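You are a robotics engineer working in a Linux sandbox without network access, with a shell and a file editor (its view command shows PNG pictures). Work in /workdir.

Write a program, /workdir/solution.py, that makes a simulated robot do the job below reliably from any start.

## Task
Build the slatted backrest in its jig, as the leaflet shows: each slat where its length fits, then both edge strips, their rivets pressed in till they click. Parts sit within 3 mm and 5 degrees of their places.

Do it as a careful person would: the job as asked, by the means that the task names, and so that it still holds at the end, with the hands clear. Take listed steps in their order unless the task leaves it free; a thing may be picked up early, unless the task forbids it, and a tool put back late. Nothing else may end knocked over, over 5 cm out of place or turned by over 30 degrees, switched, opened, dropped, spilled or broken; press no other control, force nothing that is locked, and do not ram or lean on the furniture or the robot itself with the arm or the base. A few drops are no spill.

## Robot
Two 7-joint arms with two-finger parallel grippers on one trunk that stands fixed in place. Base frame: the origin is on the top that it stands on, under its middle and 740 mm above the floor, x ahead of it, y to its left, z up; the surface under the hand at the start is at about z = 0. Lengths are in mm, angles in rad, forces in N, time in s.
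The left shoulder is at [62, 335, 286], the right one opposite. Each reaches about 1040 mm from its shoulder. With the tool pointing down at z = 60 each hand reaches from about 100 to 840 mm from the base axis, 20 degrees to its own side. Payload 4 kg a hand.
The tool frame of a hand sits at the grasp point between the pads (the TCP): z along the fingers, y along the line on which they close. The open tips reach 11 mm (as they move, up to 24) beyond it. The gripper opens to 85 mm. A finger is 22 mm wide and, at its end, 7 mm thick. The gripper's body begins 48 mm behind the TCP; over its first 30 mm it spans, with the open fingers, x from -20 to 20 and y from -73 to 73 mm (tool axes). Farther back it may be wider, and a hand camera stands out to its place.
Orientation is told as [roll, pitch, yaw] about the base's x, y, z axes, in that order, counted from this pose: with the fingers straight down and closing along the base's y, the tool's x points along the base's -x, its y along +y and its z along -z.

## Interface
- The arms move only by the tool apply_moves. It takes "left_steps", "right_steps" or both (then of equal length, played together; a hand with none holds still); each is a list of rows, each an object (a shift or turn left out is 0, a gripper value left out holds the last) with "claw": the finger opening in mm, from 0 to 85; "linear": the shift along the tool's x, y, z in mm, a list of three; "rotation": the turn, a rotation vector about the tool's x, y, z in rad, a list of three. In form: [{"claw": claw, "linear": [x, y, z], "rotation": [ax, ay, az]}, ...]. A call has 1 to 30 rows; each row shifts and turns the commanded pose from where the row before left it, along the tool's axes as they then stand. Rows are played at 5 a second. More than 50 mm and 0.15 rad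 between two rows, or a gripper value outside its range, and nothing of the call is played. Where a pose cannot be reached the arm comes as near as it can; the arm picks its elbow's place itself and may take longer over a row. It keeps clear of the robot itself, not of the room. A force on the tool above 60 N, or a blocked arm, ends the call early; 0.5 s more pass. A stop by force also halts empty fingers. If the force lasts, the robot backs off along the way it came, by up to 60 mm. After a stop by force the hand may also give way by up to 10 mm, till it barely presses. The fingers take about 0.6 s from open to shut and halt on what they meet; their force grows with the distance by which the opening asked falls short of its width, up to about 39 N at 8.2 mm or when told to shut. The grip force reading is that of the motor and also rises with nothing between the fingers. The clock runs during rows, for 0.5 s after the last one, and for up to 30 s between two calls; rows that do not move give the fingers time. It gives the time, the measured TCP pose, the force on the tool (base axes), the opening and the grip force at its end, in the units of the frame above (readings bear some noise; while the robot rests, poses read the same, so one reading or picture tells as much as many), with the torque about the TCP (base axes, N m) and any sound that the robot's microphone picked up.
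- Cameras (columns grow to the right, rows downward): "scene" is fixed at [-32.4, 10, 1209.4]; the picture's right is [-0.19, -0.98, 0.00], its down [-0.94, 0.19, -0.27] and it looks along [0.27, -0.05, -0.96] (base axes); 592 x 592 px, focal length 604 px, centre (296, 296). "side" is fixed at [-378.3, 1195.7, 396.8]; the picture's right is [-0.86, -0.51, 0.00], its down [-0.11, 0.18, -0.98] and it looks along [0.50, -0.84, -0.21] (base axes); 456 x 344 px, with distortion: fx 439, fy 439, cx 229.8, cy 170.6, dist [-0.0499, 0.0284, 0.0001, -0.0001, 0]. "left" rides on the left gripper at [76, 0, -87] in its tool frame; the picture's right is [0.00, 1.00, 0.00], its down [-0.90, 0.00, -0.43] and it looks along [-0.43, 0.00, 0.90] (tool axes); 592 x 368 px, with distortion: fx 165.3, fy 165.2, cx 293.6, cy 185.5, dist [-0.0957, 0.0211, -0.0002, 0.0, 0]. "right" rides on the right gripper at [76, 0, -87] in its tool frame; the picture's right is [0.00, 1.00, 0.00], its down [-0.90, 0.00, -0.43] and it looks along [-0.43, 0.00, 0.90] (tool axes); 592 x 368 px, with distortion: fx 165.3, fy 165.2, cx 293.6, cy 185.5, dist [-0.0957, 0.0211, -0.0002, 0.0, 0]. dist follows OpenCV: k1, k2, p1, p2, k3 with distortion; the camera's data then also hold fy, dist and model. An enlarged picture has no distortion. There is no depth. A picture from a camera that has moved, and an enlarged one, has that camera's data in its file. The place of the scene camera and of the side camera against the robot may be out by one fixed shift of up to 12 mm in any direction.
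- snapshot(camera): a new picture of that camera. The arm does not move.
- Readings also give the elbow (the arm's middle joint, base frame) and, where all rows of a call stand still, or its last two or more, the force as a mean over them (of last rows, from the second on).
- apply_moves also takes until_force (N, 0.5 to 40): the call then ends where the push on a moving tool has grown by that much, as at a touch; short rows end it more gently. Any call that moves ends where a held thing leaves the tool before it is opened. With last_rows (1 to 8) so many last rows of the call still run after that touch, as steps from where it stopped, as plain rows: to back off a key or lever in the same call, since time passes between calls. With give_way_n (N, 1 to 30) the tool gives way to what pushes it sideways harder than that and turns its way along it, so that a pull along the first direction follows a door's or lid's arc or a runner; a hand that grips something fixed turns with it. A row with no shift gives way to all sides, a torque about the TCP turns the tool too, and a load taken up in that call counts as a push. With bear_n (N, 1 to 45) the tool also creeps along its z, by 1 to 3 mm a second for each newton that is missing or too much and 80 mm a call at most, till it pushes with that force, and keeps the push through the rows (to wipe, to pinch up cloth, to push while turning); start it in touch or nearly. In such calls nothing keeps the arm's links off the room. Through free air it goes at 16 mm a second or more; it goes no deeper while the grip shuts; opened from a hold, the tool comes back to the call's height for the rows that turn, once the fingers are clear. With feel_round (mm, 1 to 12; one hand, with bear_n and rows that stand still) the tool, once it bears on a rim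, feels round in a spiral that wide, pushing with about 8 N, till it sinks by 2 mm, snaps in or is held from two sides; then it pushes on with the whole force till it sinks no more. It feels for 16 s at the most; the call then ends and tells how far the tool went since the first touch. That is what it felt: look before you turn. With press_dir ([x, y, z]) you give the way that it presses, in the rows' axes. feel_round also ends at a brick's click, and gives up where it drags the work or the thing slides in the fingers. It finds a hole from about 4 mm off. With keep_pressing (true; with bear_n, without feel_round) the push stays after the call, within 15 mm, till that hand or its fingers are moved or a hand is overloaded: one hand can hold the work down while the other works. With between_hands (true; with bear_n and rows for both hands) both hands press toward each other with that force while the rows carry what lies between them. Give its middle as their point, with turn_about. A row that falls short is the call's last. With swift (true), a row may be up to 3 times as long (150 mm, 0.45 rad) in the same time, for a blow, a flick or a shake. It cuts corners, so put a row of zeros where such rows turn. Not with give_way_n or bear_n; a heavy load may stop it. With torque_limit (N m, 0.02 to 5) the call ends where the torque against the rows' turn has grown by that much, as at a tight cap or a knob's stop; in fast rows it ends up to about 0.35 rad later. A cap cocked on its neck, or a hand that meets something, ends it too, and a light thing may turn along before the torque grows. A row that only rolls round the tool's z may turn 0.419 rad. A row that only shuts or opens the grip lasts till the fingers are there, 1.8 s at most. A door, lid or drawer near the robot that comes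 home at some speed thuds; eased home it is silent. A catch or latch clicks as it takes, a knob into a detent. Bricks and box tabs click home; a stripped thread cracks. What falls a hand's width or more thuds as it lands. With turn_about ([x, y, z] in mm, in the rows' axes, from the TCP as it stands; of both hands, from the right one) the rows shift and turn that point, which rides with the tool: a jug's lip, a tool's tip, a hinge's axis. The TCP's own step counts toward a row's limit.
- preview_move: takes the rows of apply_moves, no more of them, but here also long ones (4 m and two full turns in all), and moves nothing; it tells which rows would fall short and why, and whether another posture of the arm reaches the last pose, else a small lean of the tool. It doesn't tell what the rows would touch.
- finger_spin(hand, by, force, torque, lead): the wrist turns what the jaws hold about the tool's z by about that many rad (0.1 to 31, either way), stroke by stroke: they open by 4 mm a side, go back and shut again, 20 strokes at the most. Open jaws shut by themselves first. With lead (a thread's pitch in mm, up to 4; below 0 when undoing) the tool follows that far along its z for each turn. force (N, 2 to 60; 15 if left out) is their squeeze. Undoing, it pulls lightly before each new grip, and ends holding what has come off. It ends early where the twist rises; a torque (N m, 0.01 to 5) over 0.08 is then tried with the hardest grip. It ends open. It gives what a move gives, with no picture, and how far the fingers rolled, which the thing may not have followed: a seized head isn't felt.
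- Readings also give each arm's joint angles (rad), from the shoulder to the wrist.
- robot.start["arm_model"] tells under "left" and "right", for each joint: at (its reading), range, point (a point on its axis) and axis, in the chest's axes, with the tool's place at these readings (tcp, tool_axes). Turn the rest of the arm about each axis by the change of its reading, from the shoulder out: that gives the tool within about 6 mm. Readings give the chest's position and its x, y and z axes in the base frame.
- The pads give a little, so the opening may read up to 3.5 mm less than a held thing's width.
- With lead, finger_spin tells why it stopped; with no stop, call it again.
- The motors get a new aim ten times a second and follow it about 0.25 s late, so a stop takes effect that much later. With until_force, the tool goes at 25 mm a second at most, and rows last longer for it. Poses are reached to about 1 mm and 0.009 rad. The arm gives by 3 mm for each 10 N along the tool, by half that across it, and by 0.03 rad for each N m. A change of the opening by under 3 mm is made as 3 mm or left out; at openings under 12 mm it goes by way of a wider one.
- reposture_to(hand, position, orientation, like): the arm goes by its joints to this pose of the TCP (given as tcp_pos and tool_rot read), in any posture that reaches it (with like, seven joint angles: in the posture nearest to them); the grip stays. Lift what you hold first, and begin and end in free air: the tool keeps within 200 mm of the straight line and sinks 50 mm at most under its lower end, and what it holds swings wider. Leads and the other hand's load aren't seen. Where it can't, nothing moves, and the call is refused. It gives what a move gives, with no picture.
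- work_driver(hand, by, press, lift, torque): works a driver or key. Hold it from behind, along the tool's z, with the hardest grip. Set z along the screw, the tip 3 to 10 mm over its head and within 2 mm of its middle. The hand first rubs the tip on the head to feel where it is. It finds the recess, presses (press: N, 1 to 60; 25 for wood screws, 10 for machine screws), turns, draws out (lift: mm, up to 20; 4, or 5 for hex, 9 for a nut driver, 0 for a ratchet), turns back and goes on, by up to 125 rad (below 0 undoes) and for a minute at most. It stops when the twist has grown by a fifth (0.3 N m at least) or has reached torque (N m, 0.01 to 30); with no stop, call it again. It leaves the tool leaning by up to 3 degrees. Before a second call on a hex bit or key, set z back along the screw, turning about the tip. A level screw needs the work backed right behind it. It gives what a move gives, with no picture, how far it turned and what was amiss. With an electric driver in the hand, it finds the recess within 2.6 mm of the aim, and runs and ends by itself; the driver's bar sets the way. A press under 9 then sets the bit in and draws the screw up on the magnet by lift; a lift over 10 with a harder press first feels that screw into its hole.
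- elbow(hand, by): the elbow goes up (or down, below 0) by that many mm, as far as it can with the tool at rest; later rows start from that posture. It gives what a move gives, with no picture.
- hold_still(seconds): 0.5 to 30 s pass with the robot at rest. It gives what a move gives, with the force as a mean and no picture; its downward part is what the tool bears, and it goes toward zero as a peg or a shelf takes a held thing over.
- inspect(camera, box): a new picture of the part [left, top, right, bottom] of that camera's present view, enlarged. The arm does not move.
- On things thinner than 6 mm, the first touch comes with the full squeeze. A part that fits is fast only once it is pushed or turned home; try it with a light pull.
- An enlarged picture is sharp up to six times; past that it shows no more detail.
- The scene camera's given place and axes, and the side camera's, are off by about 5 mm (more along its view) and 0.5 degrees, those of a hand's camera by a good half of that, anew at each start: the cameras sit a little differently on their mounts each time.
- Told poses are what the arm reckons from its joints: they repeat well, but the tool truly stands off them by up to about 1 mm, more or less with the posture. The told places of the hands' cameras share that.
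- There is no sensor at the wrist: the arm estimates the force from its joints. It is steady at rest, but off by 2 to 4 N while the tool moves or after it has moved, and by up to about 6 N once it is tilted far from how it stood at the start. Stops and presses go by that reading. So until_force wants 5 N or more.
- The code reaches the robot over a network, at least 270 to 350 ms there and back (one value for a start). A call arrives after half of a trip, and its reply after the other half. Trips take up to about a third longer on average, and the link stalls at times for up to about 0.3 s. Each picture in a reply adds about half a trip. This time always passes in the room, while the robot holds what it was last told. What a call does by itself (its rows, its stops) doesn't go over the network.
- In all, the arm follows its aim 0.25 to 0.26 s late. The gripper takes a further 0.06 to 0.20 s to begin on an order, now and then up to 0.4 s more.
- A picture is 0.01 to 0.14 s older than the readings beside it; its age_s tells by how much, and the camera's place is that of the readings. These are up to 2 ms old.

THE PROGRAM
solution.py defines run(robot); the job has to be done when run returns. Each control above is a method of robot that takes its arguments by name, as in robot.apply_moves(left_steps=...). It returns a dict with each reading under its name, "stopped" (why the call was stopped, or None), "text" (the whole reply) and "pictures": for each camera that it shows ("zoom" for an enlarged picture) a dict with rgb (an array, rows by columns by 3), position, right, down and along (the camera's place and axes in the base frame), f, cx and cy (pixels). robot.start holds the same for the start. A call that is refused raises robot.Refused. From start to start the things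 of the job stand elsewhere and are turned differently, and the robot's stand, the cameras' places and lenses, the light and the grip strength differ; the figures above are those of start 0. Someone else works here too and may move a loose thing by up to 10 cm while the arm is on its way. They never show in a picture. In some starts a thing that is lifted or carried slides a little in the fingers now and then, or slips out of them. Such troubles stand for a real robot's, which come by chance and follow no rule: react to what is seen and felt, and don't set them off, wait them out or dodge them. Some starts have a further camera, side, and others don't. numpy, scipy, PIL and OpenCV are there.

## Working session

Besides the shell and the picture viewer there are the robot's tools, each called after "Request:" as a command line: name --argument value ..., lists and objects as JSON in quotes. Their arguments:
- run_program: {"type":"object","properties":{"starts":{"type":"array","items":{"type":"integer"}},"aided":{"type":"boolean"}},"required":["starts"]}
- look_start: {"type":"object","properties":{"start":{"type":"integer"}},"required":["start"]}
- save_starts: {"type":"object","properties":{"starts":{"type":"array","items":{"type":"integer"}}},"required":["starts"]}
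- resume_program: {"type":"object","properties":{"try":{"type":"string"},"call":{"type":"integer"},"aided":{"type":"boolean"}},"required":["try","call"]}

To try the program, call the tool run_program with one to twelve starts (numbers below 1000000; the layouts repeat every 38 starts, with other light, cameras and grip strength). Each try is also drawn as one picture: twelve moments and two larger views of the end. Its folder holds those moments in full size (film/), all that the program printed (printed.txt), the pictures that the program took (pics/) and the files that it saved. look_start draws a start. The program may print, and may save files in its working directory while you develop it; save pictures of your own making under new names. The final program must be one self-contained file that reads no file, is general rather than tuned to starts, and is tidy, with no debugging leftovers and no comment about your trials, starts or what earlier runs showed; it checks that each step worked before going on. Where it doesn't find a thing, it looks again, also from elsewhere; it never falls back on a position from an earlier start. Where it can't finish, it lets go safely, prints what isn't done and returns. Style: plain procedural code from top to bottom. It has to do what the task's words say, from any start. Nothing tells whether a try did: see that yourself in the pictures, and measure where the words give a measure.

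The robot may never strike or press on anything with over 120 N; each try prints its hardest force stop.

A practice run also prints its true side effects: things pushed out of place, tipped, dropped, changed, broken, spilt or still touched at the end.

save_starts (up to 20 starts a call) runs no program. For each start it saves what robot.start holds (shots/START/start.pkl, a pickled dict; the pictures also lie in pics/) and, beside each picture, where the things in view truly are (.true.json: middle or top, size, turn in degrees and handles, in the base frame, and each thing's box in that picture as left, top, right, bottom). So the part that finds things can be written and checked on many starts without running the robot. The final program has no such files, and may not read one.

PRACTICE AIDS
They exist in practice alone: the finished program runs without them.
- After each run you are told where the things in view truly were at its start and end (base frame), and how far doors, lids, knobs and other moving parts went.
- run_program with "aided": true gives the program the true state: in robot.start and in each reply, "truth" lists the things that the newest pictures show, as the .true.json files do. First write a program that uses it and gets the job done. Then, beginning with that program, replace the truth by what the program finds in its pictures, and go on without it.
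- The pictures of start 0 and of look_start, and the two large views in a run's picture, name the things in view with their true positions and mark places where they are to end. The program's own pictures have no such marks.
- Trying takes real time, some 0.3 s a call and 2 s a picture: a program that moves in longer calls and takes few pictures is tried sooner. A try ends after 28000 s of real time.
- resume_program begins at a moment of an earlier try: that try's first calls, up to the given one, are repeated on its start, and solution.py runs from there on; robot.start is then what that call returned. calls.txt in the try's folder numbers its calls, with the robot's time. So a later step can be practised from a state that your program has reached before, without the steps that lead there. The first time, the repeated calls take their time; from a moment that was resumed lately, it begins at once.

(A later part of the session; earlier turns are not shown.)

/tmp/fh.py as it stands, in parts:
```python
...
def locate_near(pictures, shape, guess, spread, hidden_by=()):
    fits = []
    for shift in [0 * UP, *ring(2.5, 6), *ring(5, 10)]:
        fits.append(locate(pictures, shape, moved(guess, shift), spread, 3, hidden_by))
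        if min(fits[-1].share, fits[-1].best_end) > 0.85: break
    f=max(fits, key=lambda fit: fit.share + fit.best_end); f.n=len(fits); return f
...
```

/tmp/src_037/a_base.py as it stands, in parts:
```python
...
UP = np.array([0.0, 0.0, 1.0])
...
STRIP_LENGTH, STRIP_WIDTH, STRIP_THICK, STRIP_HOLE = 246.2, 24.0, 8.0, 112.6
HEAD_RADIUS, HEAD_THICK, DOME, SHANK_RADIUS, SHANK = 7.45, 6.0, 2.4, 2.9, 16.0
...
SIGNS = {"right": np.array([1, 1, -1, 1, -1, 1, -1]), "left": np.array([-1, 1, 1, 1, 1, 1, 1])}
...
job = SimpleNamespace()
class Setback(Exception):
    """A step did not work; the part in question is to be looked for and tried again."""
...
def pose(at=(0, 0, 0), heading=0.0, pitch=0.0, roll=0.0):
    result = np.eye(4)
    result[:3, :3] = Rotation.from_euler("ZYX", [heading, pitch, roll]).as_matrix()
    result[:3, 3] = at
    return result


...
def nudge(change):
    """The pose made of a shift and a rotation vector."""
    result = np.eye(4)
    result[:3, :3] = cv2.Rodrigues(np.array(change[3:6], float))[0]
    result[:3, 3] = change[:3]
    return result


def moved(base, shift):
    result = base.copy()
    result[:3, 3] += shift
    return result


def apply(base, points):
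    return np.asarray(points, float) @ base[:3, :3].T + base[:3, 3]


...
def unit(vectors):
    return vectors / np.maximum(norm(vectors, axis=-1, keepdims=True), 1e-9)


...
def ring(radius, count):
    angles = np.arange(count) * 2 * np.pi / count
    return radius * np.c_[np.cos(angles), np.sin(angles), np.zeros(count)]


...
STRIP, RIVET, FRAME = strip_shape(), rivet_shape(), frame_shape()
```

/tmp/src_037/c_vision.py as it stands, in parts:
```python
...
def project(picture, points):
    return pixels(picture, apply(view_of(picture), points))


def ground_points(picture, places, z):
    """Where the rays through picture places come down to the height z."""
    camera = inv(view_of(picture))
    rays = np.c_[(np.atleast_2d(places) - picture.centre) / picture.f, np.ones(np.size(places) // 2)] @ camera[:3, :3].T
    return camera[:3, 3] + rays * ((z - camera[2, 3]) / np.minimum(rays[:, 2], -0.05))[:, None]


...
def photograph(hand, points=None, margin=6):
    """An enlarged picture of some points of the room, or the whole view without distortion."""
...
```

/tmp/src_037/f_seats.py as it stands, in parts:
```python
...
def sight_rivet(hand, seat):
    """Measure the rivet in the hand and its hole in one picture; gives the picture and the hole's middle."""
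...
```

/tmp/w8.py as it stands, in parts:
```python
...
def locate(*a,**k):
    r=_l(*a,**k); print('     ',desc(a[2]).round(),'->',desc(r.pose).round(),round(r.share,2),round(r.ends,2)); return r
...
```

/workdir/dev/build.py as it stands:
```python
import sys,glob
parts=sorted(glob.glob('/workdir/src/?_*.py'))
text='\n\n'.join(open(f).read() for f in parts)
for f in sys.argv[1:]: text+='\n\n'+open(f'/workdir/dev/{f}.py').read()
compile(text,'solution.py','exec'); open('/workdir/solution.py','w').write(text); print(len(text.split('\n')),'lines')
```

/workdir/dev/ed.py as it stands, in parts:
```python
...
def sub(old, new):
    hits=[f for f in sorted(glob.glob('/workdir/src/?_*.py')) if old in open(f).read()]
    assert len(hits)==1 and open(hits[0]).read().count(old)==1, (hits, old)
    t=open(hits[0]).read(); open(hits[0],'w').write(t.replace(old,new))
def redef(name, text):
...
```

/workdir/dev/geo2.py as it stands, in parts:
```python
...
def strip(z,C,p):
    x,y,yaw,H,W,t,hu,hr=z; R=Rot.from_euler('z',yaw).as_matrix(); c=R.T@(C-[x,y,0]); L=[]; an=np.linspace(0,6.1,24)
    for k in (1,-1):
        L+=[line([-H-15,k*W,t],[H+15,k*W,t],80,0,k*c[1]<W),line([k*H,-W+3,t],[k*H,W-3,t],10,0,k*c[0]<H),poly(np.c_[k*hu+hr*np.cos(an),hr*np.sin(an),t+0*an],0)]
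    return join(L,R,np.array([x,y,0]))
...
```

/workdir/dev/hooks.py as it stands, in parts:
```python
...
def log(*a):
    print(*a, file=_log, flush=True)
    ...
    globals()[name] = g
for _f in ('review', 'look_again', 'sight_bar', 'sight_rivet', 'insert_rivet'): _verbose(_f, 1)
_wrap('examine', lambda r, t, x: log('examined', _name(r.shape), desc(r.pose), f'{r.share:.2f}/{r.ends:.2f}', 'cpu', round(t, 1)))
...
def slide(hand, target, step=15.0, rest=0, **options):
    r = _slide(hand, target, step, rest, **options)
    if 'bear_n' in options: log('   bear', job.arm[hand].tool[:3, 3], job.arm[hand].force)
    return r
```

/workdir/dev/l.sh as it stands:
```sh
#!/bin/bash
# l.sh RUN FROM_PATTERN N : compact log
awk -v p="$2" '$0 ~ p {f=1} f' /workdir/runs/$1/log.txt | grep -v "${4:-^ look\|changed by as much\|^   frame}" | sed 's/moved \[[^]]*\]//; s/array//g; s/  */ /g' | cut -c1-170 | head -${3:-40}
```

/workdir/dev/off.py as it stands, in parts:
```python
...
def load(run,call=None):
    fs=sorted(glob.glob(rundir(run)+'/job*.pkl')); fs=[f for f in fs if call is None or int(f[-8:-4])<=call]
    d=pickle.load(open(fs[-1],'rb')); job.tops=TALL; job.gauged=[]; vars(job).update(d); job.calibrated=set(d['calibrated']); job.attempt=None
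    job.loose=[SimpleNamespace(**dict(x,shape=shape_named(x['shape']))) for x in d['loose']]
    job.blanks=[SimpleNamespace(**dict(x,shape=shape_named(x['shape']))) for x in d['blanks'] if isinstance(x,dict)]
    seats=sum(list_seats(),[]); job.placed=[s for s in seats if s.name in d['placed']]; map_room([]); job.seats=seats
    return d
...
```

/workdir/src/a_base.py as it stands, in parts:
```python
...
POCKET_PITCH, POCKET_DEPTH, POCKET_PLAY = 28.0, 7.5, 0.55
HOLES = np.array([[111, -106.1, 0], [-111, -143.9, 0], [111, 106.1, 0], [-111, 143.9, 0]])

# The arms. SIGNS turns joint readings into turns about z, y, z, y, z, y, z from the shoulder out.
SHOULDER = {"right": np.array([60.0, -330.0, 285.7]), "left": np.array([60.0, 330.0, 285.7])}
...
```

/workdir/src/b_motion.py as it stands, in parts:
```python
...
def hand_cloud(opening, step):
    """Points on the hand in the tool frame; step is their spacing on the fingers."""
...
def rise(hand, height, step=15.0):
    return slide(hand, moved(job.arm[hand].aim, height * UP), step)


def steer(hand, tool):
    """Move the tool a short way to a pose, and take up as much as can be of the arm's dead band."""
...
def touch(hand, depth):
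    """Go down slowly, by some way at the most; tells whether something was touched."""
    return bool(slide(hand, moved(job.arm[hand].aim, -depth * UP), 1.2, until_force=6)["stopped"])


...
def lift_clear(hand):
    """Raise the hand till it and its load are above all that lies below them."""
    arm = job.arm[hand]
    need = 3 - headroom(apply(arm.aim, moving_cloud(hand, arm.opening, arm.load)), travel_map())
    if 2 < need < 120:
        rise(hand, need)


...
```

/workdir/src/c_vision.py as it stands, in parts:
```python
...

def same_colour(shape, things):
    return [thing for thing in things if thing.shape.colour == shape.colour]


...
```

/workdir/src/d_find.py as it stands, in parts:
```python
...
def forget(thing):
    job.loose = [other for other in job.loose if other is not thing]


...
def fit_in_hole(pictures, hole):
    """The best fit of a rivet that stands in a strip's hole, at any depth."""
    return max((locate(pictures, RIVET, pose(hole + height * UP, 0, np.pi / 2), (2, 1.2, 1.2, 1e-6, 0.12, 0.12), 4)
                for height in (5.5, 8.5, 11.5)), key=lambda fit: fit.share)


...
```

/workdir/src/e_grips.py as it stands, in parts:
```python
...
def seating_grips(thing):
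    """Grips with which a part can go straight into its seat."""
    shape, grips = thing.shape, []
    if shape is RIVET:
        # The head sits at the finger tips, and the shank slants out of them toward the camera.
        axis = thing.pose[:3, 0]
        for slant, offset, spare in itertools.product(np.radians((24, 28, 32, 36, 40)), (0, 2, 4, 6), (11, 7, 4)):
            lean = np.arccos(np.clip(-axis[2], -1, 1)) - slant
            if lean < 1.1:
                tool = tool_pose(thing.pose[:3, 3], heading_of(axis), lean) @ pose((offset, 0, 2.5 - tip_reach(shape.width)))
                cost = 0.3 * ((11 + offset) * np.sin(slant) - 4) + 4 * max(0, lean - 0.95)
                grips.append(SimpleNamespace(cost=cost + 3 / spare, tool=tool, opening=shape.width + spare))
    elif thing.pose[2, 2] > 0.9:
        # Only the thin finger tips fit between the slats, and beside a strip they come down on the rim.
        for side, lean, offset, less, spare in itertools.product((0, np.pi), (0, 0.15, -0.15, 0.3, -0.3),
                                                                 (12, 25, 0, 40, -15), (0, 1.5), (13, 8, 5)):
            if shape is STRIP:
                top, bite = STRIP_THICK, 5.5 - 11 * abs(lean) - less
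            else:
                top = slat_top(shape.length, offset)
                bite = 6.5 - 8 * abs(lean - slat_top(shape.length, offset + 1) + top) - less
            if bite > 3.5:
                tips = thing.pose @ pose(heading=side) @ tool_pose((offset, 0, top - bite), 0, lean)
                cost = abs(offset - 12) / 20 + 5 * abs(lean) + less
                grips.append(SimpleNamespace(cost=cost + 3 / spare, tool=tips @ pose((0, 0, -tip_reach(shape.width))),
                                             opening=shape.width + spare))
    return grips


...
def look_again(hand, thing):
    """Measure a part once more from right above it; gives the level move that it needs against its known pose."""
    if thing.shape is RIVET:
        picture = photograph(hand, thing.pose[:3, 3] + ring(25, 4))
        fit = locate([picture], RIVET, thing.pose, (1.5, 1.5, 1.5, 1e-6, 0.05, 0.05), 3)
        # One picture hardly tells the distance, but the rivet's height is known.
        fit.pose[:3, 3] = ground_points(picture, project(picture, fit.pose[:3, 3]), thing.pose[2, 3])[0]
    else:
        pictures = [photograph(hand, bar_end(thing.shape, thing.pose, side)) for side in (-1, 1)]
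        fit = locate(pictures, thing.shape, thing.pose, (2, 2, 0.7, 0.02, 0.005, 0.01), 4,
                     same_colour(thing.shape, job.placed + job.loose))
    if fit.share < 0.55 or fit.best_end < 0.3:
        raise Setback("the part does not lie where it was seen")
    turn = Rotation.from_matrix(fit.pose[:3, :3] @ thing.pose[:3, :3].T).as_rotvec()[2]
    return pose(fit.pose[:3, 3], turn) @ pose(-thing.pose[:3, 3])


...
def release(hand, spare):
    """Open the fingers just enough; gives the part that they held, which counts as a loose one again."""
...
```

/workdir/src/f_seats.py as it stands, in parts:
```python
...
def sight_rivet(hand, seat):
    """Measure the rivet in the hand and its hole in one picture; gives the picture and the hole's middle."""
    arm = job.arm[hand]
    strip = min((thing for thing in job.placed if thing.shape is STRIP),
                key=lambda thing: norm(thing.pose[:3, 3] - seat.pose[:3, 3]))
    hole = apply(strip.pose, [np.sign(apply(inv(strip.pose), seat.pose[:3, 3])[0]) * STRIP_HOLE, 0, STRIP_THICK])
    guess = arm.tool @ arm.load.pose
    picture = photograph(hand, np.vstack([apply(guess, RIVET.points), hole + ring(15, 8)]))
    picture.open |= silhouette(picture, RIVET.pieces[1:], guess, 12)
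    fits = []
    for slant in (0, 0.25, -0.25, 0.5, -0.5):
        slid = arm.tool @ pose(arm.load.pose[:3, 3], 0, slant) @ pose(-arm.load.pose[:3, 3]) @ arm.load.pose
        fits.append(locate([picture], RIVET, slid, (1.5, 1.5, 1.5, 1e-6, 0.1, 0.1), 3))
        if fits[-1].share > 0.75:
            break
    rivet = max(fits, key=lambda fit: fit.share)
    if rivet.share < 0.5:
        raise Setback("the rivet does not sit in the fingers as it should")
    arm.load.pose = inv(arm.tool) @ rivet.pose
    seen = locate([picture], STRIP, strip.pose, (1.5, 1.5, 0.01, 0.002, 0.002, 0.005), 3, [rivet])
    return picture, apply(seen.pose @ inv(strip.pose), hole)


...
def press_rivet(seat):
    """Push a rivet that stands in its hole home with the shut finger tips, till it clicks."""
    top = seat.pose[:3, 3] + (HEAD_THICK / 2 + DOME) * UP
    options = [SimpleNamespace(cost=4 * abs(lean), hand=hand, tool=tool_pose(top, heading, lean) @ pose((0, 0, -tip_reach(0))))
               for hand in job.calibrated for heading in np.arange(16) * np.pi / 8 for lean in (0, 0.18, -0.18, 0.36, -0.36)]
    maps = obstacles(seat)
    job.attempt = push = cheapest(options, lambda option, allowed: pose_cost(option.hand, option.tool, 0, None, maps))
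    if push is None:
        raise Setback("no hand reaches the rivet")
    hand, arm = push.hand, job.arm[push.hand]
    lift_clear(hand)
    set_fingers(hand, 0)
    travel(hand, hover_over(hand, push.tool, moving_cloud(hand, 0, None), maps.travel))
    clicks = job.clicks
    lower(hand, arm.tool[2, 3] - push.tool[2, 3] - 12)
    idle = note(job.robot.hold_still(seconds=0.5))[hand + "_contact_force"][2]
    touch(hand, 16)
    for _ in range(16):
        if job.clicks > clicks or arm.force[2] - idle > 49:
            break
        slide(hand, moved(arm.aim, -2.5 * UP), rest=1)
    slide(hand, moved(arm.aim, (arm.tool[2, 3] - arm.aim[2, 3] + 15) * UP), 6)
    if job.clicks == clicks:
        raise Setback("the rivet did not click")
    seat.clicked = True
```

View /workdir/view/a.png

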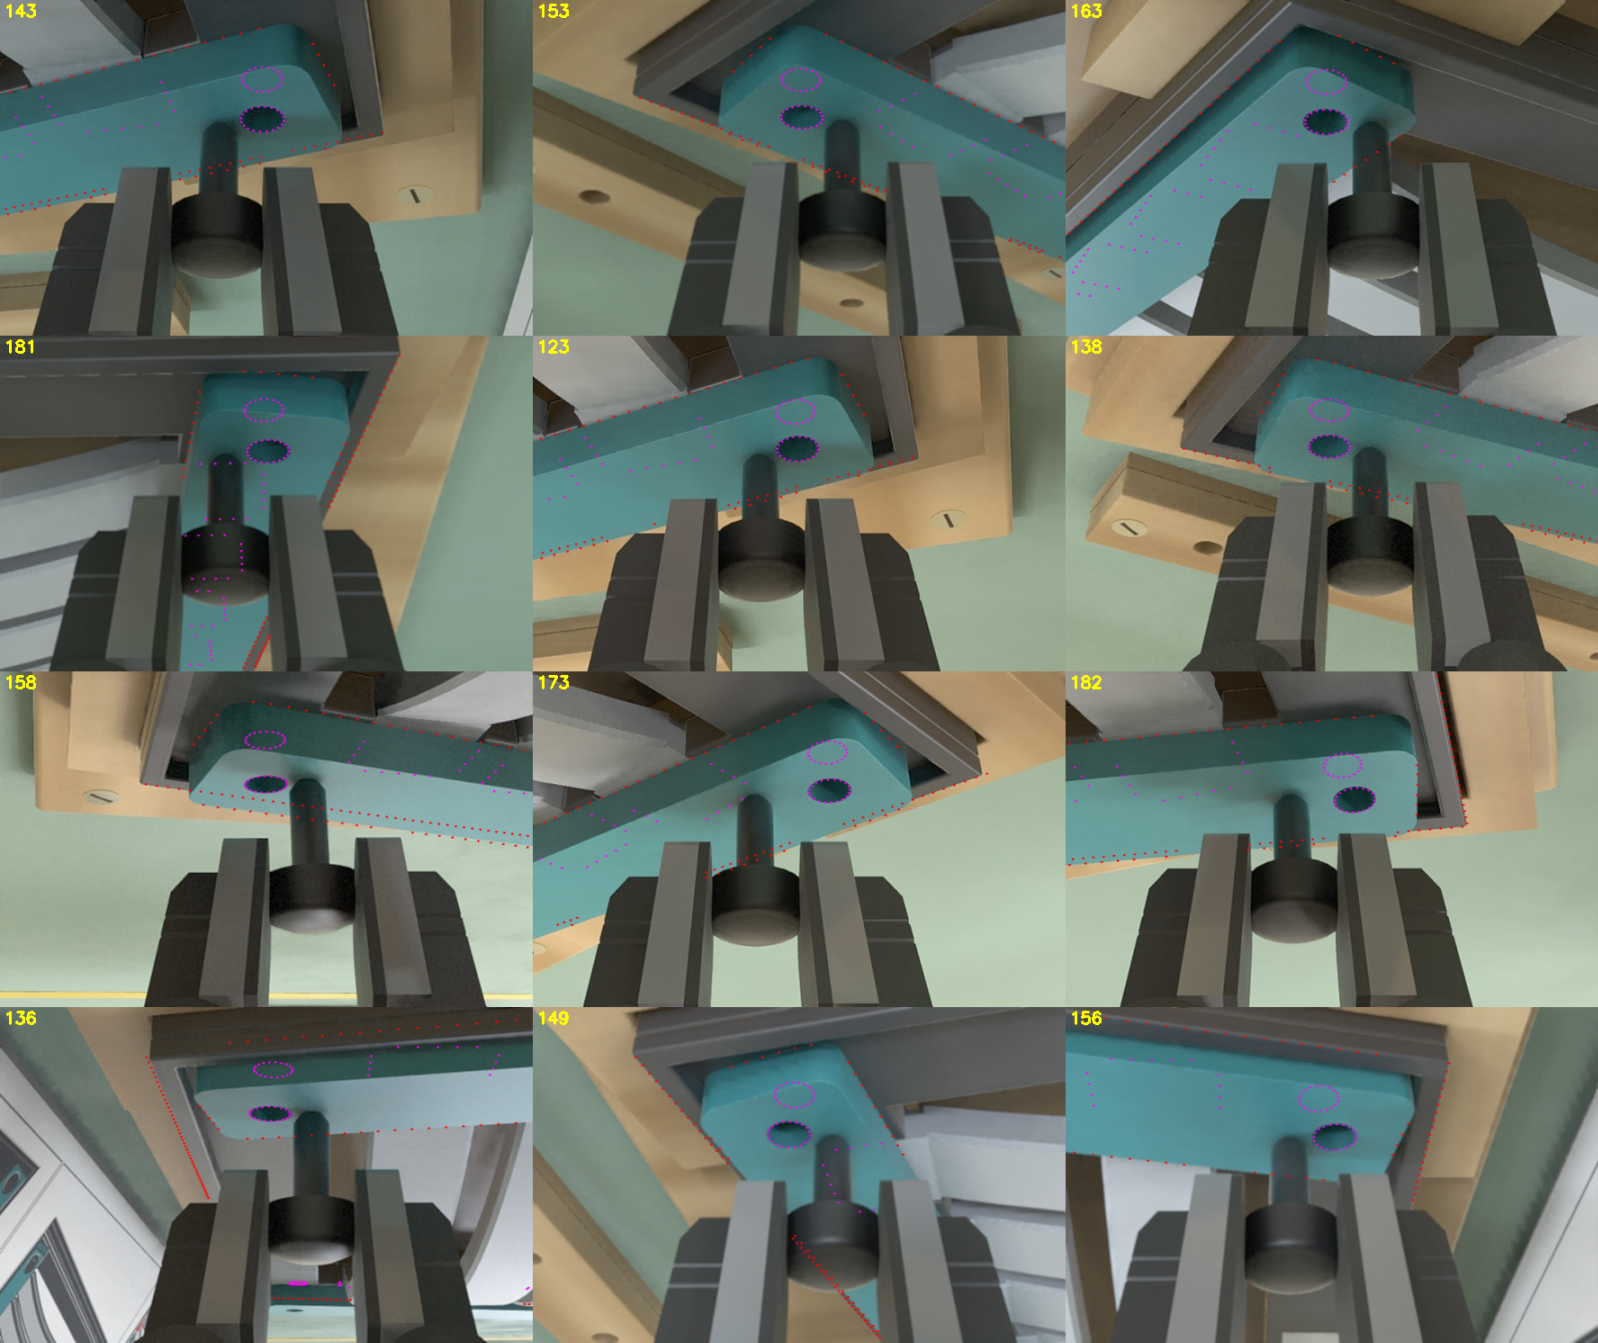

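```bash
cd /workdir; cp -r src /tmp/src_042; cat dev/ed.py; cat > /tmp/e1.py <<'E'
exec(open('/workdir/dev/ed.py').read())
sub('''def same_colour(shape, things):''','''def locate_near(pictures, shape, guess, spread, hidden_by=()):
    """Locate a shape that may lie some millimetres beside a guess, as when another camera has measured it."""
    fits = []
    for shift in (0 * UP, *ring(2.5, 6), *ring(5, 10)):
        fits.append(locate(pictures, shape, moved(guess, shift), spread, 3, hidden_by))
        if min(fits[-1].share, fits[-1].best_end) > 0.85:
            break
    return max(fits, key=lambda fit: fit.share + 0.5 * fit.best_end)


def same_colour(shape, things):''')
sub('''fit = locate([picture], RIVET, thing.pose, (1.5, 1.5, 1.5, 1e-6, 0.05, 0.05), 3)''','''fit = locate_near([picture], RIVET, thing.pose, (1.5, 1.5, 1.5, 1e-6, 0.05, 0.05))''')
sub('''        fit = locate(pictures, thing.shape, thing.pose, (2, 2, 0.7, 0.02, 0.005, 0.01), 4,
                     same_colour(thing.shape, job.placed + job.loose))''','''        fit = locate_near(pictures, thing.shape, thing.pose, (2, 2, 0.7, 0.02, 0.005, 0.01),
                          same_colour(thing.shape, job.placed + job.loose))''')
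sub('''    seen = locate([picture], STRIP, strip.pose, (1.5, 1.5, 0.01, 0.002, 0.002, 0.005), 3, [rivet])
''','''    seen = locate_near([picture], STRIP, strip.pose, (1.5, 1.5, 0.01, 0.002, 0.002, 0.005), [rivet])
    if min(seen.share, seen.best_end) < 0.4:
        raise Setback("the strip's hole is not seen")
''')
redef('insert_rivet','''def probe(hand, tool, floor):
    """Lift the tool a little, move it over the place of a pose and go down to a height or till it touches."""
    arm = job.arm[hand]
    rise(hand, 2.5)
    steer(hand, moved(tool, (arm.tool[2, 3] - tool[2, 3]) * UP))
    touch(hand, arm.aim[2, 3] - floor)


def insert_rivet(hand, seat):
    """Stand the rivet in the hand in its hole. A touch beside the hole shows where its tip truly is."""
    arm, tip = job.arm[hand], np.array([HEAD_THICK / 2 + SHANK, 0, 0])
    for height in (15, 6):
        _, hole = sight_rivet(hand, seat)
        rivet = arm.tool @ arm.load.pose
        beside = 7 * unit(arm.tool[:3, 1] * [1, 1, 0])
        beside *= np.sign(beside @ (job.frame[:3, 3] - hole))
        upright = nudge(np.r_[0, 0, 0, np.cross(rivet[:3, 0], -UP)])
        steer(hand, pose(hole + beside + height * UP) @ upright @ pose(-apply(rivet, tip)) @ arm.tool)
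    if not touch(hand, 12):
        raise Setback("the rivet's tip does not find the strip")
    surface = arm.tool[2, 3]
    for _ in range(4):
        picture, hole = sight_rivet(hand, seat)
        standing = ground_points(picture, project(picture, apply(arm.tool @ arm.load.pose, tip)), hole[2])[0]
        target = moved(arm.tool, hole - standing)
        probe(hand, target, surface - 13.5)
        if surface - arm.tool[2, 3] > 4.5:
            break
    else:
        raise Setback("the rivet does not go into the strip")
    # Where the two holes are not in line, the rivet draws the strip about till it finds the frame's.
    for shift in FEELING_PLACES:
        if surface - arm.tool[2, 3] > STRIP_THICK + 1.5:
            break
        probe(hand, moved(target, job.frame[:3, :2] @ shift), surface - 13.5)
    else:
        raise Setback("the rivet does not go into the frame")
    hole += (arm.tool - target)[:3, 3] * [1, 1, 0]
    part = release(hand, 8)
    part.pose = pose(hole + 5.5 * UP, 0, np.pi / 2)
    slide(hand, moved(arm.aim, 10 * UP - 15 * arm.aim[:3, 2]), 6)
    lift_clear(hand)
    if fit_in_hole([photograph(hand, hole + ring(25, 4))], hole).share < 0.8:
        raise Setback("the rivet does not stand in its hole")
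    forget(part)
''')
sub('''# The arms. SIGNS''','''FEELING_PLACES = [(1.6, 0), (-1.6, 0), (0.8, 1.4), (-0.8, 1.4), (-0.8, -1.4), (0.8, -1.4), (2.4, -1.4), (3.2, 0),
                  (2.4, 1.4), (-2.4, 1.4), (-3.2, 0), (-2.4, -1.4), (0, 0)]  # Where a rivet seeks its hole.

# The arms. SIGNS''')
sub('''[-111, 143.9, 0]])

FEELING''','''[-111, 143.9, 0]])
FEELING''')
sub('''    for _ in range(16):
        if job.clicks > clicks or arm.force[2] - idle > 49:
            break
        slide(hand, moved(arm.aim, -2.5 * UP), rest=1)''','''    for _ in range(20):
        if job.clicks > clicks or arm.force[2] - idle > 49:
            break
        slide(hand, moved(arm.aim, -2 * UP), rest=1)''')
E
python /tmp/e1.py; python dev/resume.py 042_start82 529; cat dev/one.py; ls runs/042_start82/job*; ls runs/042_start57/job* runs/042_start58/job* runs/042_start80/job* runs/042_start53/job*| tr '\n' ' '; grep '^== rivet' runs/042_start{53,57,58,80}/log.txt
```

```text
import glob
def sub(old, new):
    hits=[f for f in sorted(glob.glob('/workdir/src/?_*.py')) if old in open(f).read()]
    assert len(hits)==1 and open(hits[0]).read().count(old)==1, (hits, old)
    t=open(hits[0]).read(); open(hits[0],'w').write(t.replace(old,new))
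def redef(name, text):
    import re
    for f in sorted(glob.glob('/workdir/src/?_*.py')):
        t=open(f).read(); m=re.search(r'^def '+name+r'\(.*?(?=\n\n\n\S|\Z)',t,re.S|re.M)
        if m:
            new=t[:m.start()]+text.strip('\n')+t[m.end():]
            new=re.sub(r'\n{4,}','\n\n\n',new).rstrip('\n')+'\n'; open(f,'w').write(new); return
    raise KeyError(name)
14553 bytes; placed ['slat 1', 'slat 2', 'slat 3', 'slat 4', 'slat 5', 'slat 6', 'slat 7', 'strip 1', 'strip 2', 'rivet 1', 'rivet 2']
_fill1 = fill_seat; _first = []
def fill_seat(seat):
    _first.append(seat.name)
    if seat.name != _first[0]: raise _Abort()
    _fill1(seat)
runs/042_start82/job0036.pkl
runs/042_start82/job0069.pkl
runs/042_start82/job0107.pkl
runs/042_start82/job0137.pkl
runs/042_start82/job0167.pkl
runs/042_start82/job0198.pkl
runs/042_start82/job0230.pkl
runs/042_start82/job0267.pkl
runs/042_start82/job0298.pkl
runs/042_start82/job0337.pkl
runs/042_start82/job0393.pkl
runs/042_start82/job0413.pkl
runs/042_start82/job0445.pkl
runs/042_start82/job0465.pkl
runs/042_start82/job0489.pkl
runs/042_start82/job0529.pkl
runs/042_start82/job0563.pkl
runs/042_start82/job0583.pkl
runs/042_start82/job0640.pkl
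runs/042_start82/job0667.pkl
runs/042_start82/job0681.pkl
runs/042_start82/job0691.pkl
runs/042_start82/job0708.pkl
runs/042_start82/job0728.pkl
runs/042_start82/job0740.pkl
runs/042_start82/job0752.pkl
runs/042_start53/job0037.pkl runs/042_start53/job0068.pkl runs/042_start53/job0099.pkl runs/042_start53/job0133.pkl runs/042_start53/job0147.pkl runs/042_start53/job0187.pkl runs/042_start53/job0215.pkl runs/042_start53/job0241.pkl runs/042_start53/job0276.pkl runs/042_start53/job0305.pkl runs/042_start53/job0334.pkl runs/042_start53/job0369.pkl runs/042_start53/job0373.pkl runs/042_start53/job0398.pkl runs/042_start53/job0416.pkl runs/042_start53/job0449.pkl runs/042_start53/job0470.pkl runs/042_start53/job0503.pkl runs/042_start53/job0521.pkl runs/042_start53/job0555.pkl runs/042_start53/job0566.pkl runs/042_start53/job0585.pkl runs/042_start53/job0594.pkl runs/042_start53/job0605.pkl runs/042_start57/job0036.pkl runs/042_start57/job0060.pkl runs/042_start57/job0101.pkl runs/042_start57/job0113.pkl runs/042_start57/job0136.pkl runs/042_start57/job0158.pkl runs/042_start57/job0177.pkl runs/042_start57/job0205.pkl runs/042_start57/job0237.pkl runs/042_start57/job0268.pkl runs/042_start57/job0300.pkl runs/042_start57/job0333.pkl runs/042_start57/job0364.pkl runs/042_start57/job0403.pkl runs/042_start57/job0422.pkl runs/042_start57/job0439.pkl runs/042_start57/job0460.pkl runs/042_start57/job0494.pkl runs/042_start57/job0512.pkl runs/042_start57/job0544.pkl runs/042_start57/job0561.pkl runs/042_start57/job0597.pkl runs/042_start57/job0601.pkl runs/042_start57/job0639.pkl runs/042_start57/job0683.pkl runs/042_start57/job0698.pkl runs/042_start57/job0709.pkl runs/042_start57/job0722.pkl runs/042_start57/job0737.pkl runs/042_start58/job0036.pkl runs/042_start58/job0071.pkl runs/042_start58/job0104.pkl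 runs/042_start58/job0135.pkl runs/042_start58/job0168.pkl runs/042_start58/job0198.pkl runs/042_start58/job0231.pkl runs/042_start58/job0270.pkl runs/042_start58/job0297.pkl runs/042_start58/job0315.pkl runs/042_start58/job0390.pkl runs/042_start58/job0412.pkl runs/042_start58/job0450.pkl runs/042_start58/job0486.pkl runs/042_start58/job0503.pkl runs/042_start58/job0536.pkl runs/042_start58/job0557.pkl runs/042_start58/job0581.pkl runs/042_start58/job0618.pkl runs/042_start58/job0632.pkl runs/042_start58/job0640.pkl runs/042_start58/job0649.pkl runs/042_start58/job0668.pkl runs/042_start80/job0036.pkl runs/042_start80/job0071.pkl runs/042_start80/job0102.pkl runs/042_start80/job0118.pkl runs/042_start80/job0141.pkl runs/042_start80/job0158.pkl runs/042_start80/job0194.pkl runs/042_start80/job0224.pkl runs/042_start80/job0248.pkl runs/042_start80/job0290.pkl runs/042_start80/job0325.pkl runs/042_start80/job0358.pkl runs/042_start80/job0365.pkl runs/042_start80/job0382.pkl runs/042_start80/job0397.pkl runs/042_start80/job0438.pkl runs/042_start80/job0475.pkl runs/042_start80/job0487.pkl runs/042_start80/job0509.pkl runs/042_start80/job0526.pkl runs/042_start80/job0552.pkl runs/042_start80/job0556.pkl runs/042_start80/job0600.pkl runs/042_start80/job0630.pkl runs/042_start80/job0651.pkl runs/042_start80/job0685.pkl runs/042_start80/job0701.pkl runs/042_start80/job0714.pkl runs/042_start80/job0724.pkl runs/042_start80/job0737.pkl runs/042_start53/log.txt:== rivet 1 pic 117 call 334 t 522.5
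runs/042_start53/log.txt:== rivet 1 pic 124 call 369 t 586.5
runs/042_start53/log.txt:== rivet 2 pic 126 call 373 t 592.7
runs/042_start53/log.txt:== rivet 2 pic 129 call 398 t 642.7
runs/042_start53/log.txt:== rivet 2 pic 132 call 416 t 674.4
runs/042_start53/log.txt:== rivet 3 pic 139 call 449 t 729.5
runs/042_start53/log.txt:== rivet 3 pic 142 call 470 t 777.6
runs/042_start53/log.txt:== rivet 4 pic 149 call 503 t 835.1
runs/042_start53/log.txt:== rivet 4 pic 152 call 521 t 871.6
runs/042_start57/log.txt:== rivet 1 pic 129 call 403 t 701.0
runs/042_start57/log.txt:== rivet 1 pic 132 call 422 t 743.2
runs/042_start57/log.txt:== rivet 1 pic 135 call 439 t 779.1
runs/042_start57/log.txt:== rivet 1 pic 138 call 460 t 816.8
runs/042_start57/log.txt:== rivet 2 pic 145 call 494 t 874.6
runs/042_start57/log.txt:== rivet 2 pic 148 call 512 t 911.1
runs/042_start57/log.txt:== rivet 3 pic 155 call 544 t 970.3
runs/042_start57/log.txt:== rivet 3 pic 158 call 561 t 1005.4
runs/042_start57/log.txt:== rivet 3 pic 165 call 597 t 1065.0
runs/042_start57/log.txt:== rivet 4 pic 167 call 601 t 1070.5
runs/042_start57/log.txt:== rivet 4 pic 176 call 639 t 1160.4
runs/042_start58/log.txt:== rivet 1 pic 129 call 390 t 637.7
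runs/042_start58/log.txt:== rivet 1 pic 132 call 412 t 680.4
runs/042_start58/log.txt:== rivet 2 pic 139 call 450 t 745.8
runs/042_start58/log.txt:== rivet 3 pic 146 call 486 t 814.0
runs/042_start58/log.txt:== rivet 3 pic 149 call 503 t 852.3
runs/042_start58/log.txt:== rivet 4 pic 156 call 536 t 917.7
runs/042_start58/log.txt:== rivet 4 pic 159 call 557 t 981.3
runs/042_start58/log.txt:== rivet 4 pic 162 call 581 t 1031.8
runs/042_start80/log.txt:== rivet 1 pic 148 call 438 t 776.3
runs/042_start80/log.txt:== rivet 2 pic 155 call 475 t 844.6
runs/042_start80/log.txt:== rivet 2 pic 158 call 487 t 870.3
runs/042_start80/log.txt:== rivet 2 pic 163 call 509 t 911.5
runs/042_start80/log.txt:== rivet 2 pic 166 call 526 t 954.5
runs/042_start80/log.txt:== rivet 2 pic 171 call 552 t 1004.9
runs/042_start80/log.txt:== rivet 2 pic 173 call 556 t 1010.6
runs/042_start80/log.txt:== rivet 3 pic 180 call 600 t 1083.1
runs/042_start80/log.txt:== rivet 4 pic 187 call 630 t 1136.1
runs/042_start80/log.txt:== rivet 4 pic 190 call 651 t 1185.0
```

```bash
cd /workdir; cat > /tmp/fd.py <<'E'
exec(open('/workdir/dev/off.py').read())
rows=[]
for d in sorted(glob.glob('runs/042_*')+glob.glob('runs/033_*')):
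    run=d[5:]; t=open(d+'/log.txt').read()
    for b in [b for b in re.split(r'\n== ',t) if b.startswith('rivet') and 'touch' in b][:5]:
        T=re.findall(r'touch (\w+) \[\s*([-\d.]+)\s+([-\d.]+)\s+([-\d.]+)',b)
        R=re.findall(r'fit rivet pics \[(\d+)\] \[(.*?)\].*\n.*fit strip pics \[\d+\] \[(.*?)\].* ([\d.]+)/',b)
        n,v,vs,sh=R[2]; n=int(n); p=pickle.load(open(f'{d}/p{n:03d}.pkl','rb'))
        v=np.array(v.split(),float); riv=pose(v[:3],*np.radians(v[3:]))
        free=apply(p['tool'],hand_cloud(15,2))[:,2].min()-apply(riv,[19,0,0])[2]
        cost=re.findall(r'took rivet \w+ cost ([\d.]+)',b)[0]
        dep=float(T[0][3])-float(T[-1][3])
        pr=re.findall(r'== press rivet '+b[6]+r'.*\n(?:.*\n)*?.*touch True \[\s*[-\d.]+\s+[-\d.]+\s+([\d.]+)',t)
        if dep>2: rows.append((cost,f'{run[4:]} r{b[6]} cost {cost} slant {np.degrees(np.arccos(-p["tool"][2,2])):.0f} free {free:.1f} depth {T[-1][0][0]}{dep:.1f} press {pr[:1]}'))
for r in sorted(rows): print(r[1])
E
python /tmp/fd.py
```

```text
start41 r1 cost 0.7 slant 24 free 11.4 depth F11.8 press ['65.5']
start41 r4 cost 0.7 slant 24 free 10.1 depth F10.7 press ['65.7']
start46 r2 cost 0.7 slant 23 free 10.8 depth F11.8 press ['65.1']
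start56 r2 cost 0.7 slant 23 free 10.6 depth F11.5 press ['65.6']
start58 r1 cost 0.7 slant 24 free 9.8 depth F11.3 press ['65.5']
start59 r2 cost 0.7 slant 24 free 12.9 depth F12.4 press ['65.9']
start61 r4 cost 0.7 slant 24 free 8.0 depth F11.8 press ['65.4']
start62 r1 cost 0.7 slant 25 free 11.4 depth F12.0 press []
start80 r2 cost 0.7 slant 25 free 10.7 depth T8.4 press ['71.9']
start82 r2 cost 0.7 slant 24 free 11.6 depth F12.0 press ['65.5']
start82 r3 cost 0.7 slant 24 free 10.8 depth T8.0 press ['72.3']
start82 r4 cost 0.7 slant 24 free 11.5 depth T7.8 press ['65.2']
start88 r2 cost 0.7 slant 23 free 10.5 depth T11.6 press ['65.6']
start41 r2 cost 0.9 slant 28 free 9.5 depth F11.9 press ['65.3']
start47 r1 cost 0.9 slant 28 free 10.2 depth F12.2 press ['65.3']
start47 r2 cost 0.9 slant 28 free 11.0 depth F12.2 press ['65.3']
start49 r1 cost 0.9 slant 28 free 10.4 depth F12.4 press ['65.2']
start55 r4 cost 0.9 slant 28 free 10.2 depth F12.0 press ['65.1']
start56 r3 cost 0.9 slant 27 free 9.0 depth F11.8 press ['65.5']
start57 r1 cost 0.9 slant 28 free 10.4 depth F12.3 press ['65.4']
start57 r2 cost 0.9 slant 28 free 10.5 depth F12.1 press ['65.3']
start57 r3 cost 0.9 slant 28 free 9.8 depth T8.5 press ['72.2']
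start57 r4 cost 0.9 slant 28 free 10.2 depth F11.8 press ['65.3']
start60 r2 cost 0.9 slant 28 free 9.8 depth F11.2 press ['65.4']
start60 r4 cost 0.9 slant 28 free 11.0 depth F11.7 press ['65.']
start61 r3 cost 0.9 slant 28 free 10.4 depth F12.1 press ['65.3']
start62 r2 cost 0.9 slant 27 free 10.0 depth F12.1 press []
start88 r1 cost 0.9 slant 28 free 9.3 depth F11.3 press ['65.3']
start46 r1 cost 1.0 slant 35 free 10.4 depth F11.8 press ['64.8']
start46 r3 cost 1.0 slant 37 free 9.1 depth F10.7 press ['65.1']
start55 r1 cost 1.0 slant 36 free 9.8 depth F11.3 press ['65.']
start59 r3 cost 1.0 slant 35 free 10.2 depth F11.4 press ['65.5']
start60 r3 cost 1.0 slant 36 free 9.3 depth T10.5 press ['65.4']
start43 r2 cost 1.1 slant 32 free 8.2 depth T7.9 press ['72.3']
start43 r3 cost 1.1 slant 32 free 11.6 depth F12.9 press ['65.6']
start45 r1 cost 1.1 slant 32 free 10.9 depth F11.7 press ['65.3']
start47 r3 cost 1.1 slant 31 free 10.1 depth F11.9 press ['65.3']
start56 r4 cost 1.1 slant 31 free 9.9 depth F12.0 press ['65.2']
start59 r4 cost 1.1 slant 31 free 9.6 depth T10.5 press ['65.7']
start60 r1 cost 1.1 slant 31 free 9.8 depth F12.1 press ['65.5']
start88 r3 cost 1.1 slant 31 free 9.1 depth F12.3 press ['65.6']
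start45 r1 cost 1.2 slant 41 free 10.5 depth T8.1 press ['65.3']
start45 r2 cost 1.2 slant 41 free 9.4 depth F9.9 press ['65.4']
start45 r3 cost 1.2 slant 40 free 9.4 depth F10.2 press ['65.4']
start46 r4 cost 1.2 slant 28 free 7.9 depth F11.6 press ['64.4']
start47 r4 cost 1.2 slant 39 free 8.5 depth T10.3 press ['65.4']
start49 r2 cost 1.2 slant 40 free 10.9 depth F10.9 press ['65.2']
start49 r3 cost 1.2 slant 38 free 11.9 depth F12.1 press ['65.2']
start49 r4 cost 1.2 slant 40 free 10.1 depth F11.5 press ['65.4']
start53 r2 cost 1.2 slant 41 free 9.5 depth F7.9 press ['71.8']
start53 r3 cost 1.2 slant 39 free 8.1 depth T9.3 press ['65.2']
start53 r4 cost 1.2 slant 41 free 9.7 depth T9.9 press ['65.3']
start55 r2 cost 1.2 slant 41 free 9.5 depth F10.5 press ['65.']
start55 r3 cost 1.2 slant 39 free 9.4 depth F10.8 press ['65.2']
start56 r1 cost 1.2 slant 38 free 9.2 depth F11.3 press ['65.7']
start58 r3 cost 1.2 slant 38 free 9.2 depth T10.1 press ['65.4']
start58 r4 cost 1.2 slant 41 free 10.1 depth T8.1 press ['72.6']
start59 r1 cost 1.2 slant 41 free 10.9 depth F10.6 press ['65.7']
start61 r1 cost 1.2 slant 38 free 9.6 depth F10.8 press ['65.2']
start62 r3 cost 1.2 slant 39 free 9.3 depth T8.0 press []
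start80 r3 cost 1.2 slant 28 free 9.2 depth F11.5 press ['65.6']
start80 r4 cost 1.2 slant 39 free 11.2 depth F12.7 press ['65.7']
start82 r1 cost 1.2 slant 41 free 10.1 depth T10.0 press ['65.6']
start88 r4 cost 1.2 slant 40 free 9.3 depth T9.6 press ['65.5']
start43 r1 cost 1.9 slant 36 free 7.0 depth F8.7 press ['72.3']
start53 r1 cost 1.9 slant 36 free 8.3 depth T9.6 press ['65.3']
start61 r2 cost 1.9 slant 31 free 8.2 depth T11.7 press ['65.5']
start41 r3 cost 2.0 slant 40 free 7.4 depth T8.3 press ['65.5']
start43 r4 cost 2.0 slant 41 free 7.4 depth T9.2 press ['65.1']
start45 r4 cost 2.0 slant 41 free 6.4 depth T6.7 press ['65.3']
start80 r1 cost 2.0 slant 43 free 5.9 depth T6.5 press ['65.5']
start58 r2 cost 2.4 slant 41 free 7.0 depth T7.9 press ['65.6']
```

```bash
cd /workdir; cat > /tmp/e2.py <<'E'
exec(open('/workdir/dev/ed.py').read())
sub('''probe(hand, target, surface - 13.5)''','''probe(hand, target, surface - 12)''')
sub('''job.frame[:3, :2] @ shift), surface - 13.5)''','''job.frame[:3, :2] @ shift), surface - 12)''')
sub('''> STRIP_THICK + 1.5:''','''> STRIP_THICK + 1:''')
sub('''        # The head sits at the finger tips, and the shank slants out of them toward the camera.
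''','''        # The head sits at the finger tips, and the shank slants out of them toward the camera.
        # With the rivet upright, a corner of each finger droops and limits how deep it goes into its hole.
''')
sub('''itertools.product(np.radians((24, 28, 32, 36, 40)), (0, 2, 4, 6), (11, 7, 4)):
            lean = np.arccos(np.clip(-axis[2], -1, 1)) - slant
            if lean < 1.1:''','''itertools.product(np.radians((24, 28, 32, 36, 40)), (0, 2, 4, 6), (11, 7, 4)):
            lean, droop = np.arccos(np.clip(-axis[2], -1, 1)) - slant, (11 + offset) * np.sin(slant)
            if lean < 1.1 and droop < 7.3:''')
sub('''cost = 0.3 * ((11 + offset) * np.sin(slant) - 4) + 4 * max(0, lean - 0.95)''','''cost = 0.3 * (droop - 4) + 4 * max(0, lean - 0.95)''')
E
python /tmp/e2.py; python dev/build.py hooks _state
```

```text
2162 lines
```

Request:
resume_program --try "042_start82" --call 529

```text
start 82: the program ran to its end; ended at 1621 s after 258 calls; force stops 0; side effects: none; picture: runs/043_start82/film.png
truly, at the start (base frame, mm): back slat middle [309.0, 205.0, 14.0], turned -1.0 degrees; back slat middle [404.0, 268.0, 14.0], turned -1.0 degrees; back slat middle [323.0, 335.0, 14.0], turned -2.0 degrees; back slat middle [277.0, 384.0, 14.0], turned 0.0 degrees; back slat middle [430.0, -280.0, 14.0], turned 176.0 degrees; back slat middle [394.0, -347.0, 14.0], turned 0.0 degrees; back slat middle [276.0, -400.0, 14.0], turned -2.0 degrees; edge strip middle [221.0, 451.0, 4.0], turned -91.0 degrees; edge strip middle [345.0, -452.0, 4.0], turned -91.0 degrees; push rivet middle [82.0, -136.0, 8.0], turned -125.0 degrees; push rivet middle [192.0, -106.0, 8.0], turned 160.0 degrees; push rivet middle [186.0, -346.0, 8.0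], turned -11.0 degrees; push rivet middle [249.0, -563.0, 8.0], turned -135.0 degrees; leaflet middle [626.0, 20.0, 133.0], turned -89.0 degrees; backrest frame middle [361.0, -15.0, 19.0], turned -90.0 degrees
truly, at the end (base frame, mm): back slat middle [361.0, -15.0, 30.0], turned -90.0 degrees; back slat middle [277.0, -15.0, 30.0], turned -90.0 degrees; back slat middle [417.0, -15.0, 30.0], turned -90.0 degrees; back slat middle [333.0, -16.0, 30.0], turned -90.0 degrees; back slat middle [445.0, -15.0, 30.0], turned 90.0 degrees; back slat middle [305.0, -15.0, 30.0], turned -90.0 degrees; back slat middle [389.0, -15.0, 30.0], turned -90.0 degrees; edge strip middle [362.0, 109.0, 28.0], turned -100.0 degrees; edge strip middle [361.0, -141.0, 28.0], turned -80.0 degrees; push rivet middle [208.0, 289.0, 6.0], turned -168.0 degrees; push rivet middle [472.0, -122.0, 30.0], turned -69.0 degrees; push rivet middle [249.0, -159.0, 30.0], turned 175.0 degrees; push rivet middle [249.0, -563.0, 8.0], turned -135.0 degrees; leaflet middle [626.0, 20.0, 133.0], turned -89.0 degrees; arm pad middle [326.0, 520.0, 14.0], turned -90.0 degrees; trigger spring middle [236.0, 645.0, 10.0], turned -90.0 degrees
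ABORTED
events slat 7: the fingers found nothing; slat 7: no hand gets a grip on the part; slat 7: no hand gets a grip on the part; slat 7: does not lie where it was seen; slat 7: does not lie where it was seen; slat 7: no hand gets a grip on the part; slat 7: the fingers found nothing clicks 0 663 s real 152 cpu
```

```bash
cd /workdir; cat dev/resume.py; dev/l.sh 043_start82 '' 70 '^  part\|^ look\|^  plan\|changed by\|bear'
```

```text
# python dev/resume.py RUN CALL : writes dev/_state.py (job state for resume_program)
import pickle,sys,glob,zlib,base64,re,numpy as np
from scipy.spatial.transform import Rotation
run,call=sys.argv[1],int(sys.argv[2])
d=pickle.load(open(f'/workdir/runs/{run}/job{call:04d}.pkl','rb'))
d['lens']={h:dict(d['lens'][h],rgb=np.zeros(np.shape(d['lens'][h]['rgb']),np.uint8)) for h in ('left','right')}
if 'jig' not in d:
    d['jig']={}
    for h,v in re.findall(r'calibrated (\w+) .*frame \[(.*)\]',open(f'/workdir/runs/{run}/log.txt').read()):
        v=np.array(v.split(),float); T=np.eye(4); T[:3,:3]=Rotation.from_euler('ZYX',np.radians(v[3:])).as_matrix(); T[:3,3]=v[:3]; d['jig'][h]=T
d.setdefault('spots',[]); d.setdefault('tops',280.); d.setdefault('gauged',[]); d['call']=call
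blob=base64.b85encode(zlib.compress(pickle.dumps(d,4))).decode()
open('/workdir/dev/_state.py','w').write(f'''
import zlib as _z, base64 as _b
_S = _pk.loads(_z.decompress(_b.b85decode({blob!r})))
def _shape(n): return RIVET if n == 'rivet' else STRIP if n == 'strip' else SLATS[int(n[4])]
_list_seats = list_seats
def list_seats(): return _seats
def begin(robot):
    global _seats
    robot.start['pictures'] = _S['lens']; _n[0] = _S['n']; _calls[0] = _S['call']
    vars(job).update({{k: v for k, v in _S.items() if k not in ('lens', 'n', 'call')}}, robot=robot, attempt=None)
    job.loose = [SimpleNamespace(**dict(x, shape=_shape(x['shape']))) for x in _S['loose']]
    job.blanks = [SimpleNamespace(**dict(x, shape=_shape(x['shape']))) for x in _S['blanks'] if isinstance(x, dict)]
    _seats = _list_seats(); job.placed = [s for s in sum(_seats, []) if s.name in _S['placed']]
    for s in _seats[2]: s.clicked = s.name in _S.get('clicked', ())
    map_room([]); note(robot.hold_still(seconds=0.5))
''')
print(len(blob), 'bytes; placed', d['placed'])
 frame [362.69 -14.82 23.76 -0.05 0. 0.04] 0.8
 fit slat0 pics [151, 152] [445.92 -15.04 18.55 90.05 0.04 0.15] 0.73/0.00
 misfit [0.96 2.45] [-0.15 0.76 2.29 0.1 0.08 0.14]
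 fit slat1 pics [151, 152] [417.91 -15.42 18.44 89.99 0.13 0.26] 0.71/0.00
 misfit [0.85 2.55] [-0.55 0.77 2.19 0.04 0.17 0.26]
 fit slat2 pics [151, 152] [389.81 -15.25 18.33 89.99 0.14 0.74] 0.58/0.00
 misfit [0.96 2.47] [-0.41 0.87 2.07 0.04 0.19 0.74]
 fit slat3 pics [151, 152] [362.3 -15.07 18.33 89.95 0.09 0.11] 0.56/0.00
 misfit [0.39 2.37] [-0.25 0.39 2.07 -0. 0.13 0.1 ]
 fit slat4 pics [151, 152] [334.21 -15.17 17.57 89.95 0.15 -0.26] 0.57/0.00
 misfit [0.48 1.76] [-0.38 0.48 1.3 -0. 0.2 -0.26]
 fit slat5 pics [151, 152] [305.54 -15.15 16.38 89.95 0.12 0.3 ] 0.58/0.00
 misfit [1.15 0.51] [-0.39 1.14 0.12 -0. 0.16 0.29]
 fit slat6 pics [151, 152] [276.32 -15.06 15.35 89.59 -0.05 0.58] 0.58/0.00
 misfit [ 3.26 -0.91] [-0.32 2.36 -0.92 -0.36 -0. 0.58]
reviewed ['slat 7']
== slat 7 pic 153 call 534 t 883.9
 frame [362.24 -13.95 23.55 -0.04 -0.02 0.13] 0.1
examined slat6 [276.85 -28.93 16.78 89.96 0.18 4.17] 0.50/0.00 cpu 5.0
gauged [277.84 -28.88 30.24] t 974.6
== slat 7 pic 166 call 563 t 974.6
 frame [360.98 -13.78 23.92 0.09 0.03 -0.14] 1.0
examined slat6 [276.46 -31.87 17.92 89.88 -0.41 -0.24] 0.50/0.00 cpu 5.9
 reply 1000.0 ['heard: thud']
!! take Setback: the fingers found nothing pic 169 t 1019.0
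!!!! slat 7 the fingers found nothing pic 169 t 1019.0
 reply 1020.1 ['stopped in row 1 (left hand): the held thing left the tool; the commanded pose is now the measured one']
== slat 7 pic 169 call 579 t 1020.1
 frame [362.8 -13.38 23.9 -0.11 0.02 0.03] 1.0
examined slat6 [279.3 0.92 16.96 89.7 1.71 -3.2 ] 0.50/0.00 cpu 6.0
!!!! slat 7 no hand gets a grip on the part pic 174 t 1038.6
== slat 7 pic 174 call 589 t 1038.6
 frame [360.49 -14.47 23.72 -0.11 0.01 -0.07] 0.1
examined slat6 [275.61 -30.87 17.25 89.58 -0.27 -0.21] 0.50/0.00 cpu 4.7
!!!! slat 7 no hand gets a grip on the part pic 195 t 1185.5
== slat 7 pic 195 call 635 t 1185.5
!! examine Setback: the part does not lie where it was seen pic 210 t 1276.7
!!!! slat 7 the part does not lie where it was seen pic 210 t 1276.7
== slat 7 pic 210 call 666 t 1276.7
 frame [359.96 -14.46 24.02 -0.13 -0.03 0. ] 0.0
!! examine Setback: the part does not lie where it was seen pic 225 t 1368.4
!!!! slat 7 the part does not lie where it was seen pic 225 t 1368.4
== slat 7 pic 225 call 698 t 1368.4
 frame [360.43 -14.74 23.91 -0.15 -0.03 -0.06] 0.0
examined slat6 [276.42 -0.02 16.74 89.72 1.82 -1.37] 0.50/0.00 cpu 4.5
!!!! slat 7 no hand gets a grip on the part pic 246 t 1504.4
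== slat 7 pic 246 call 743 t 1504.4
examined slat6 [ 653.65 -259.39 7.51 150.3 0.66 65.2 ] 0.50/0.00 cpu 4.5
!! take Setback: the fingers found nothing pic 261 t 1619.3
!!!! slat 7 the fingers found nothing pic 261 t 1619.3
```

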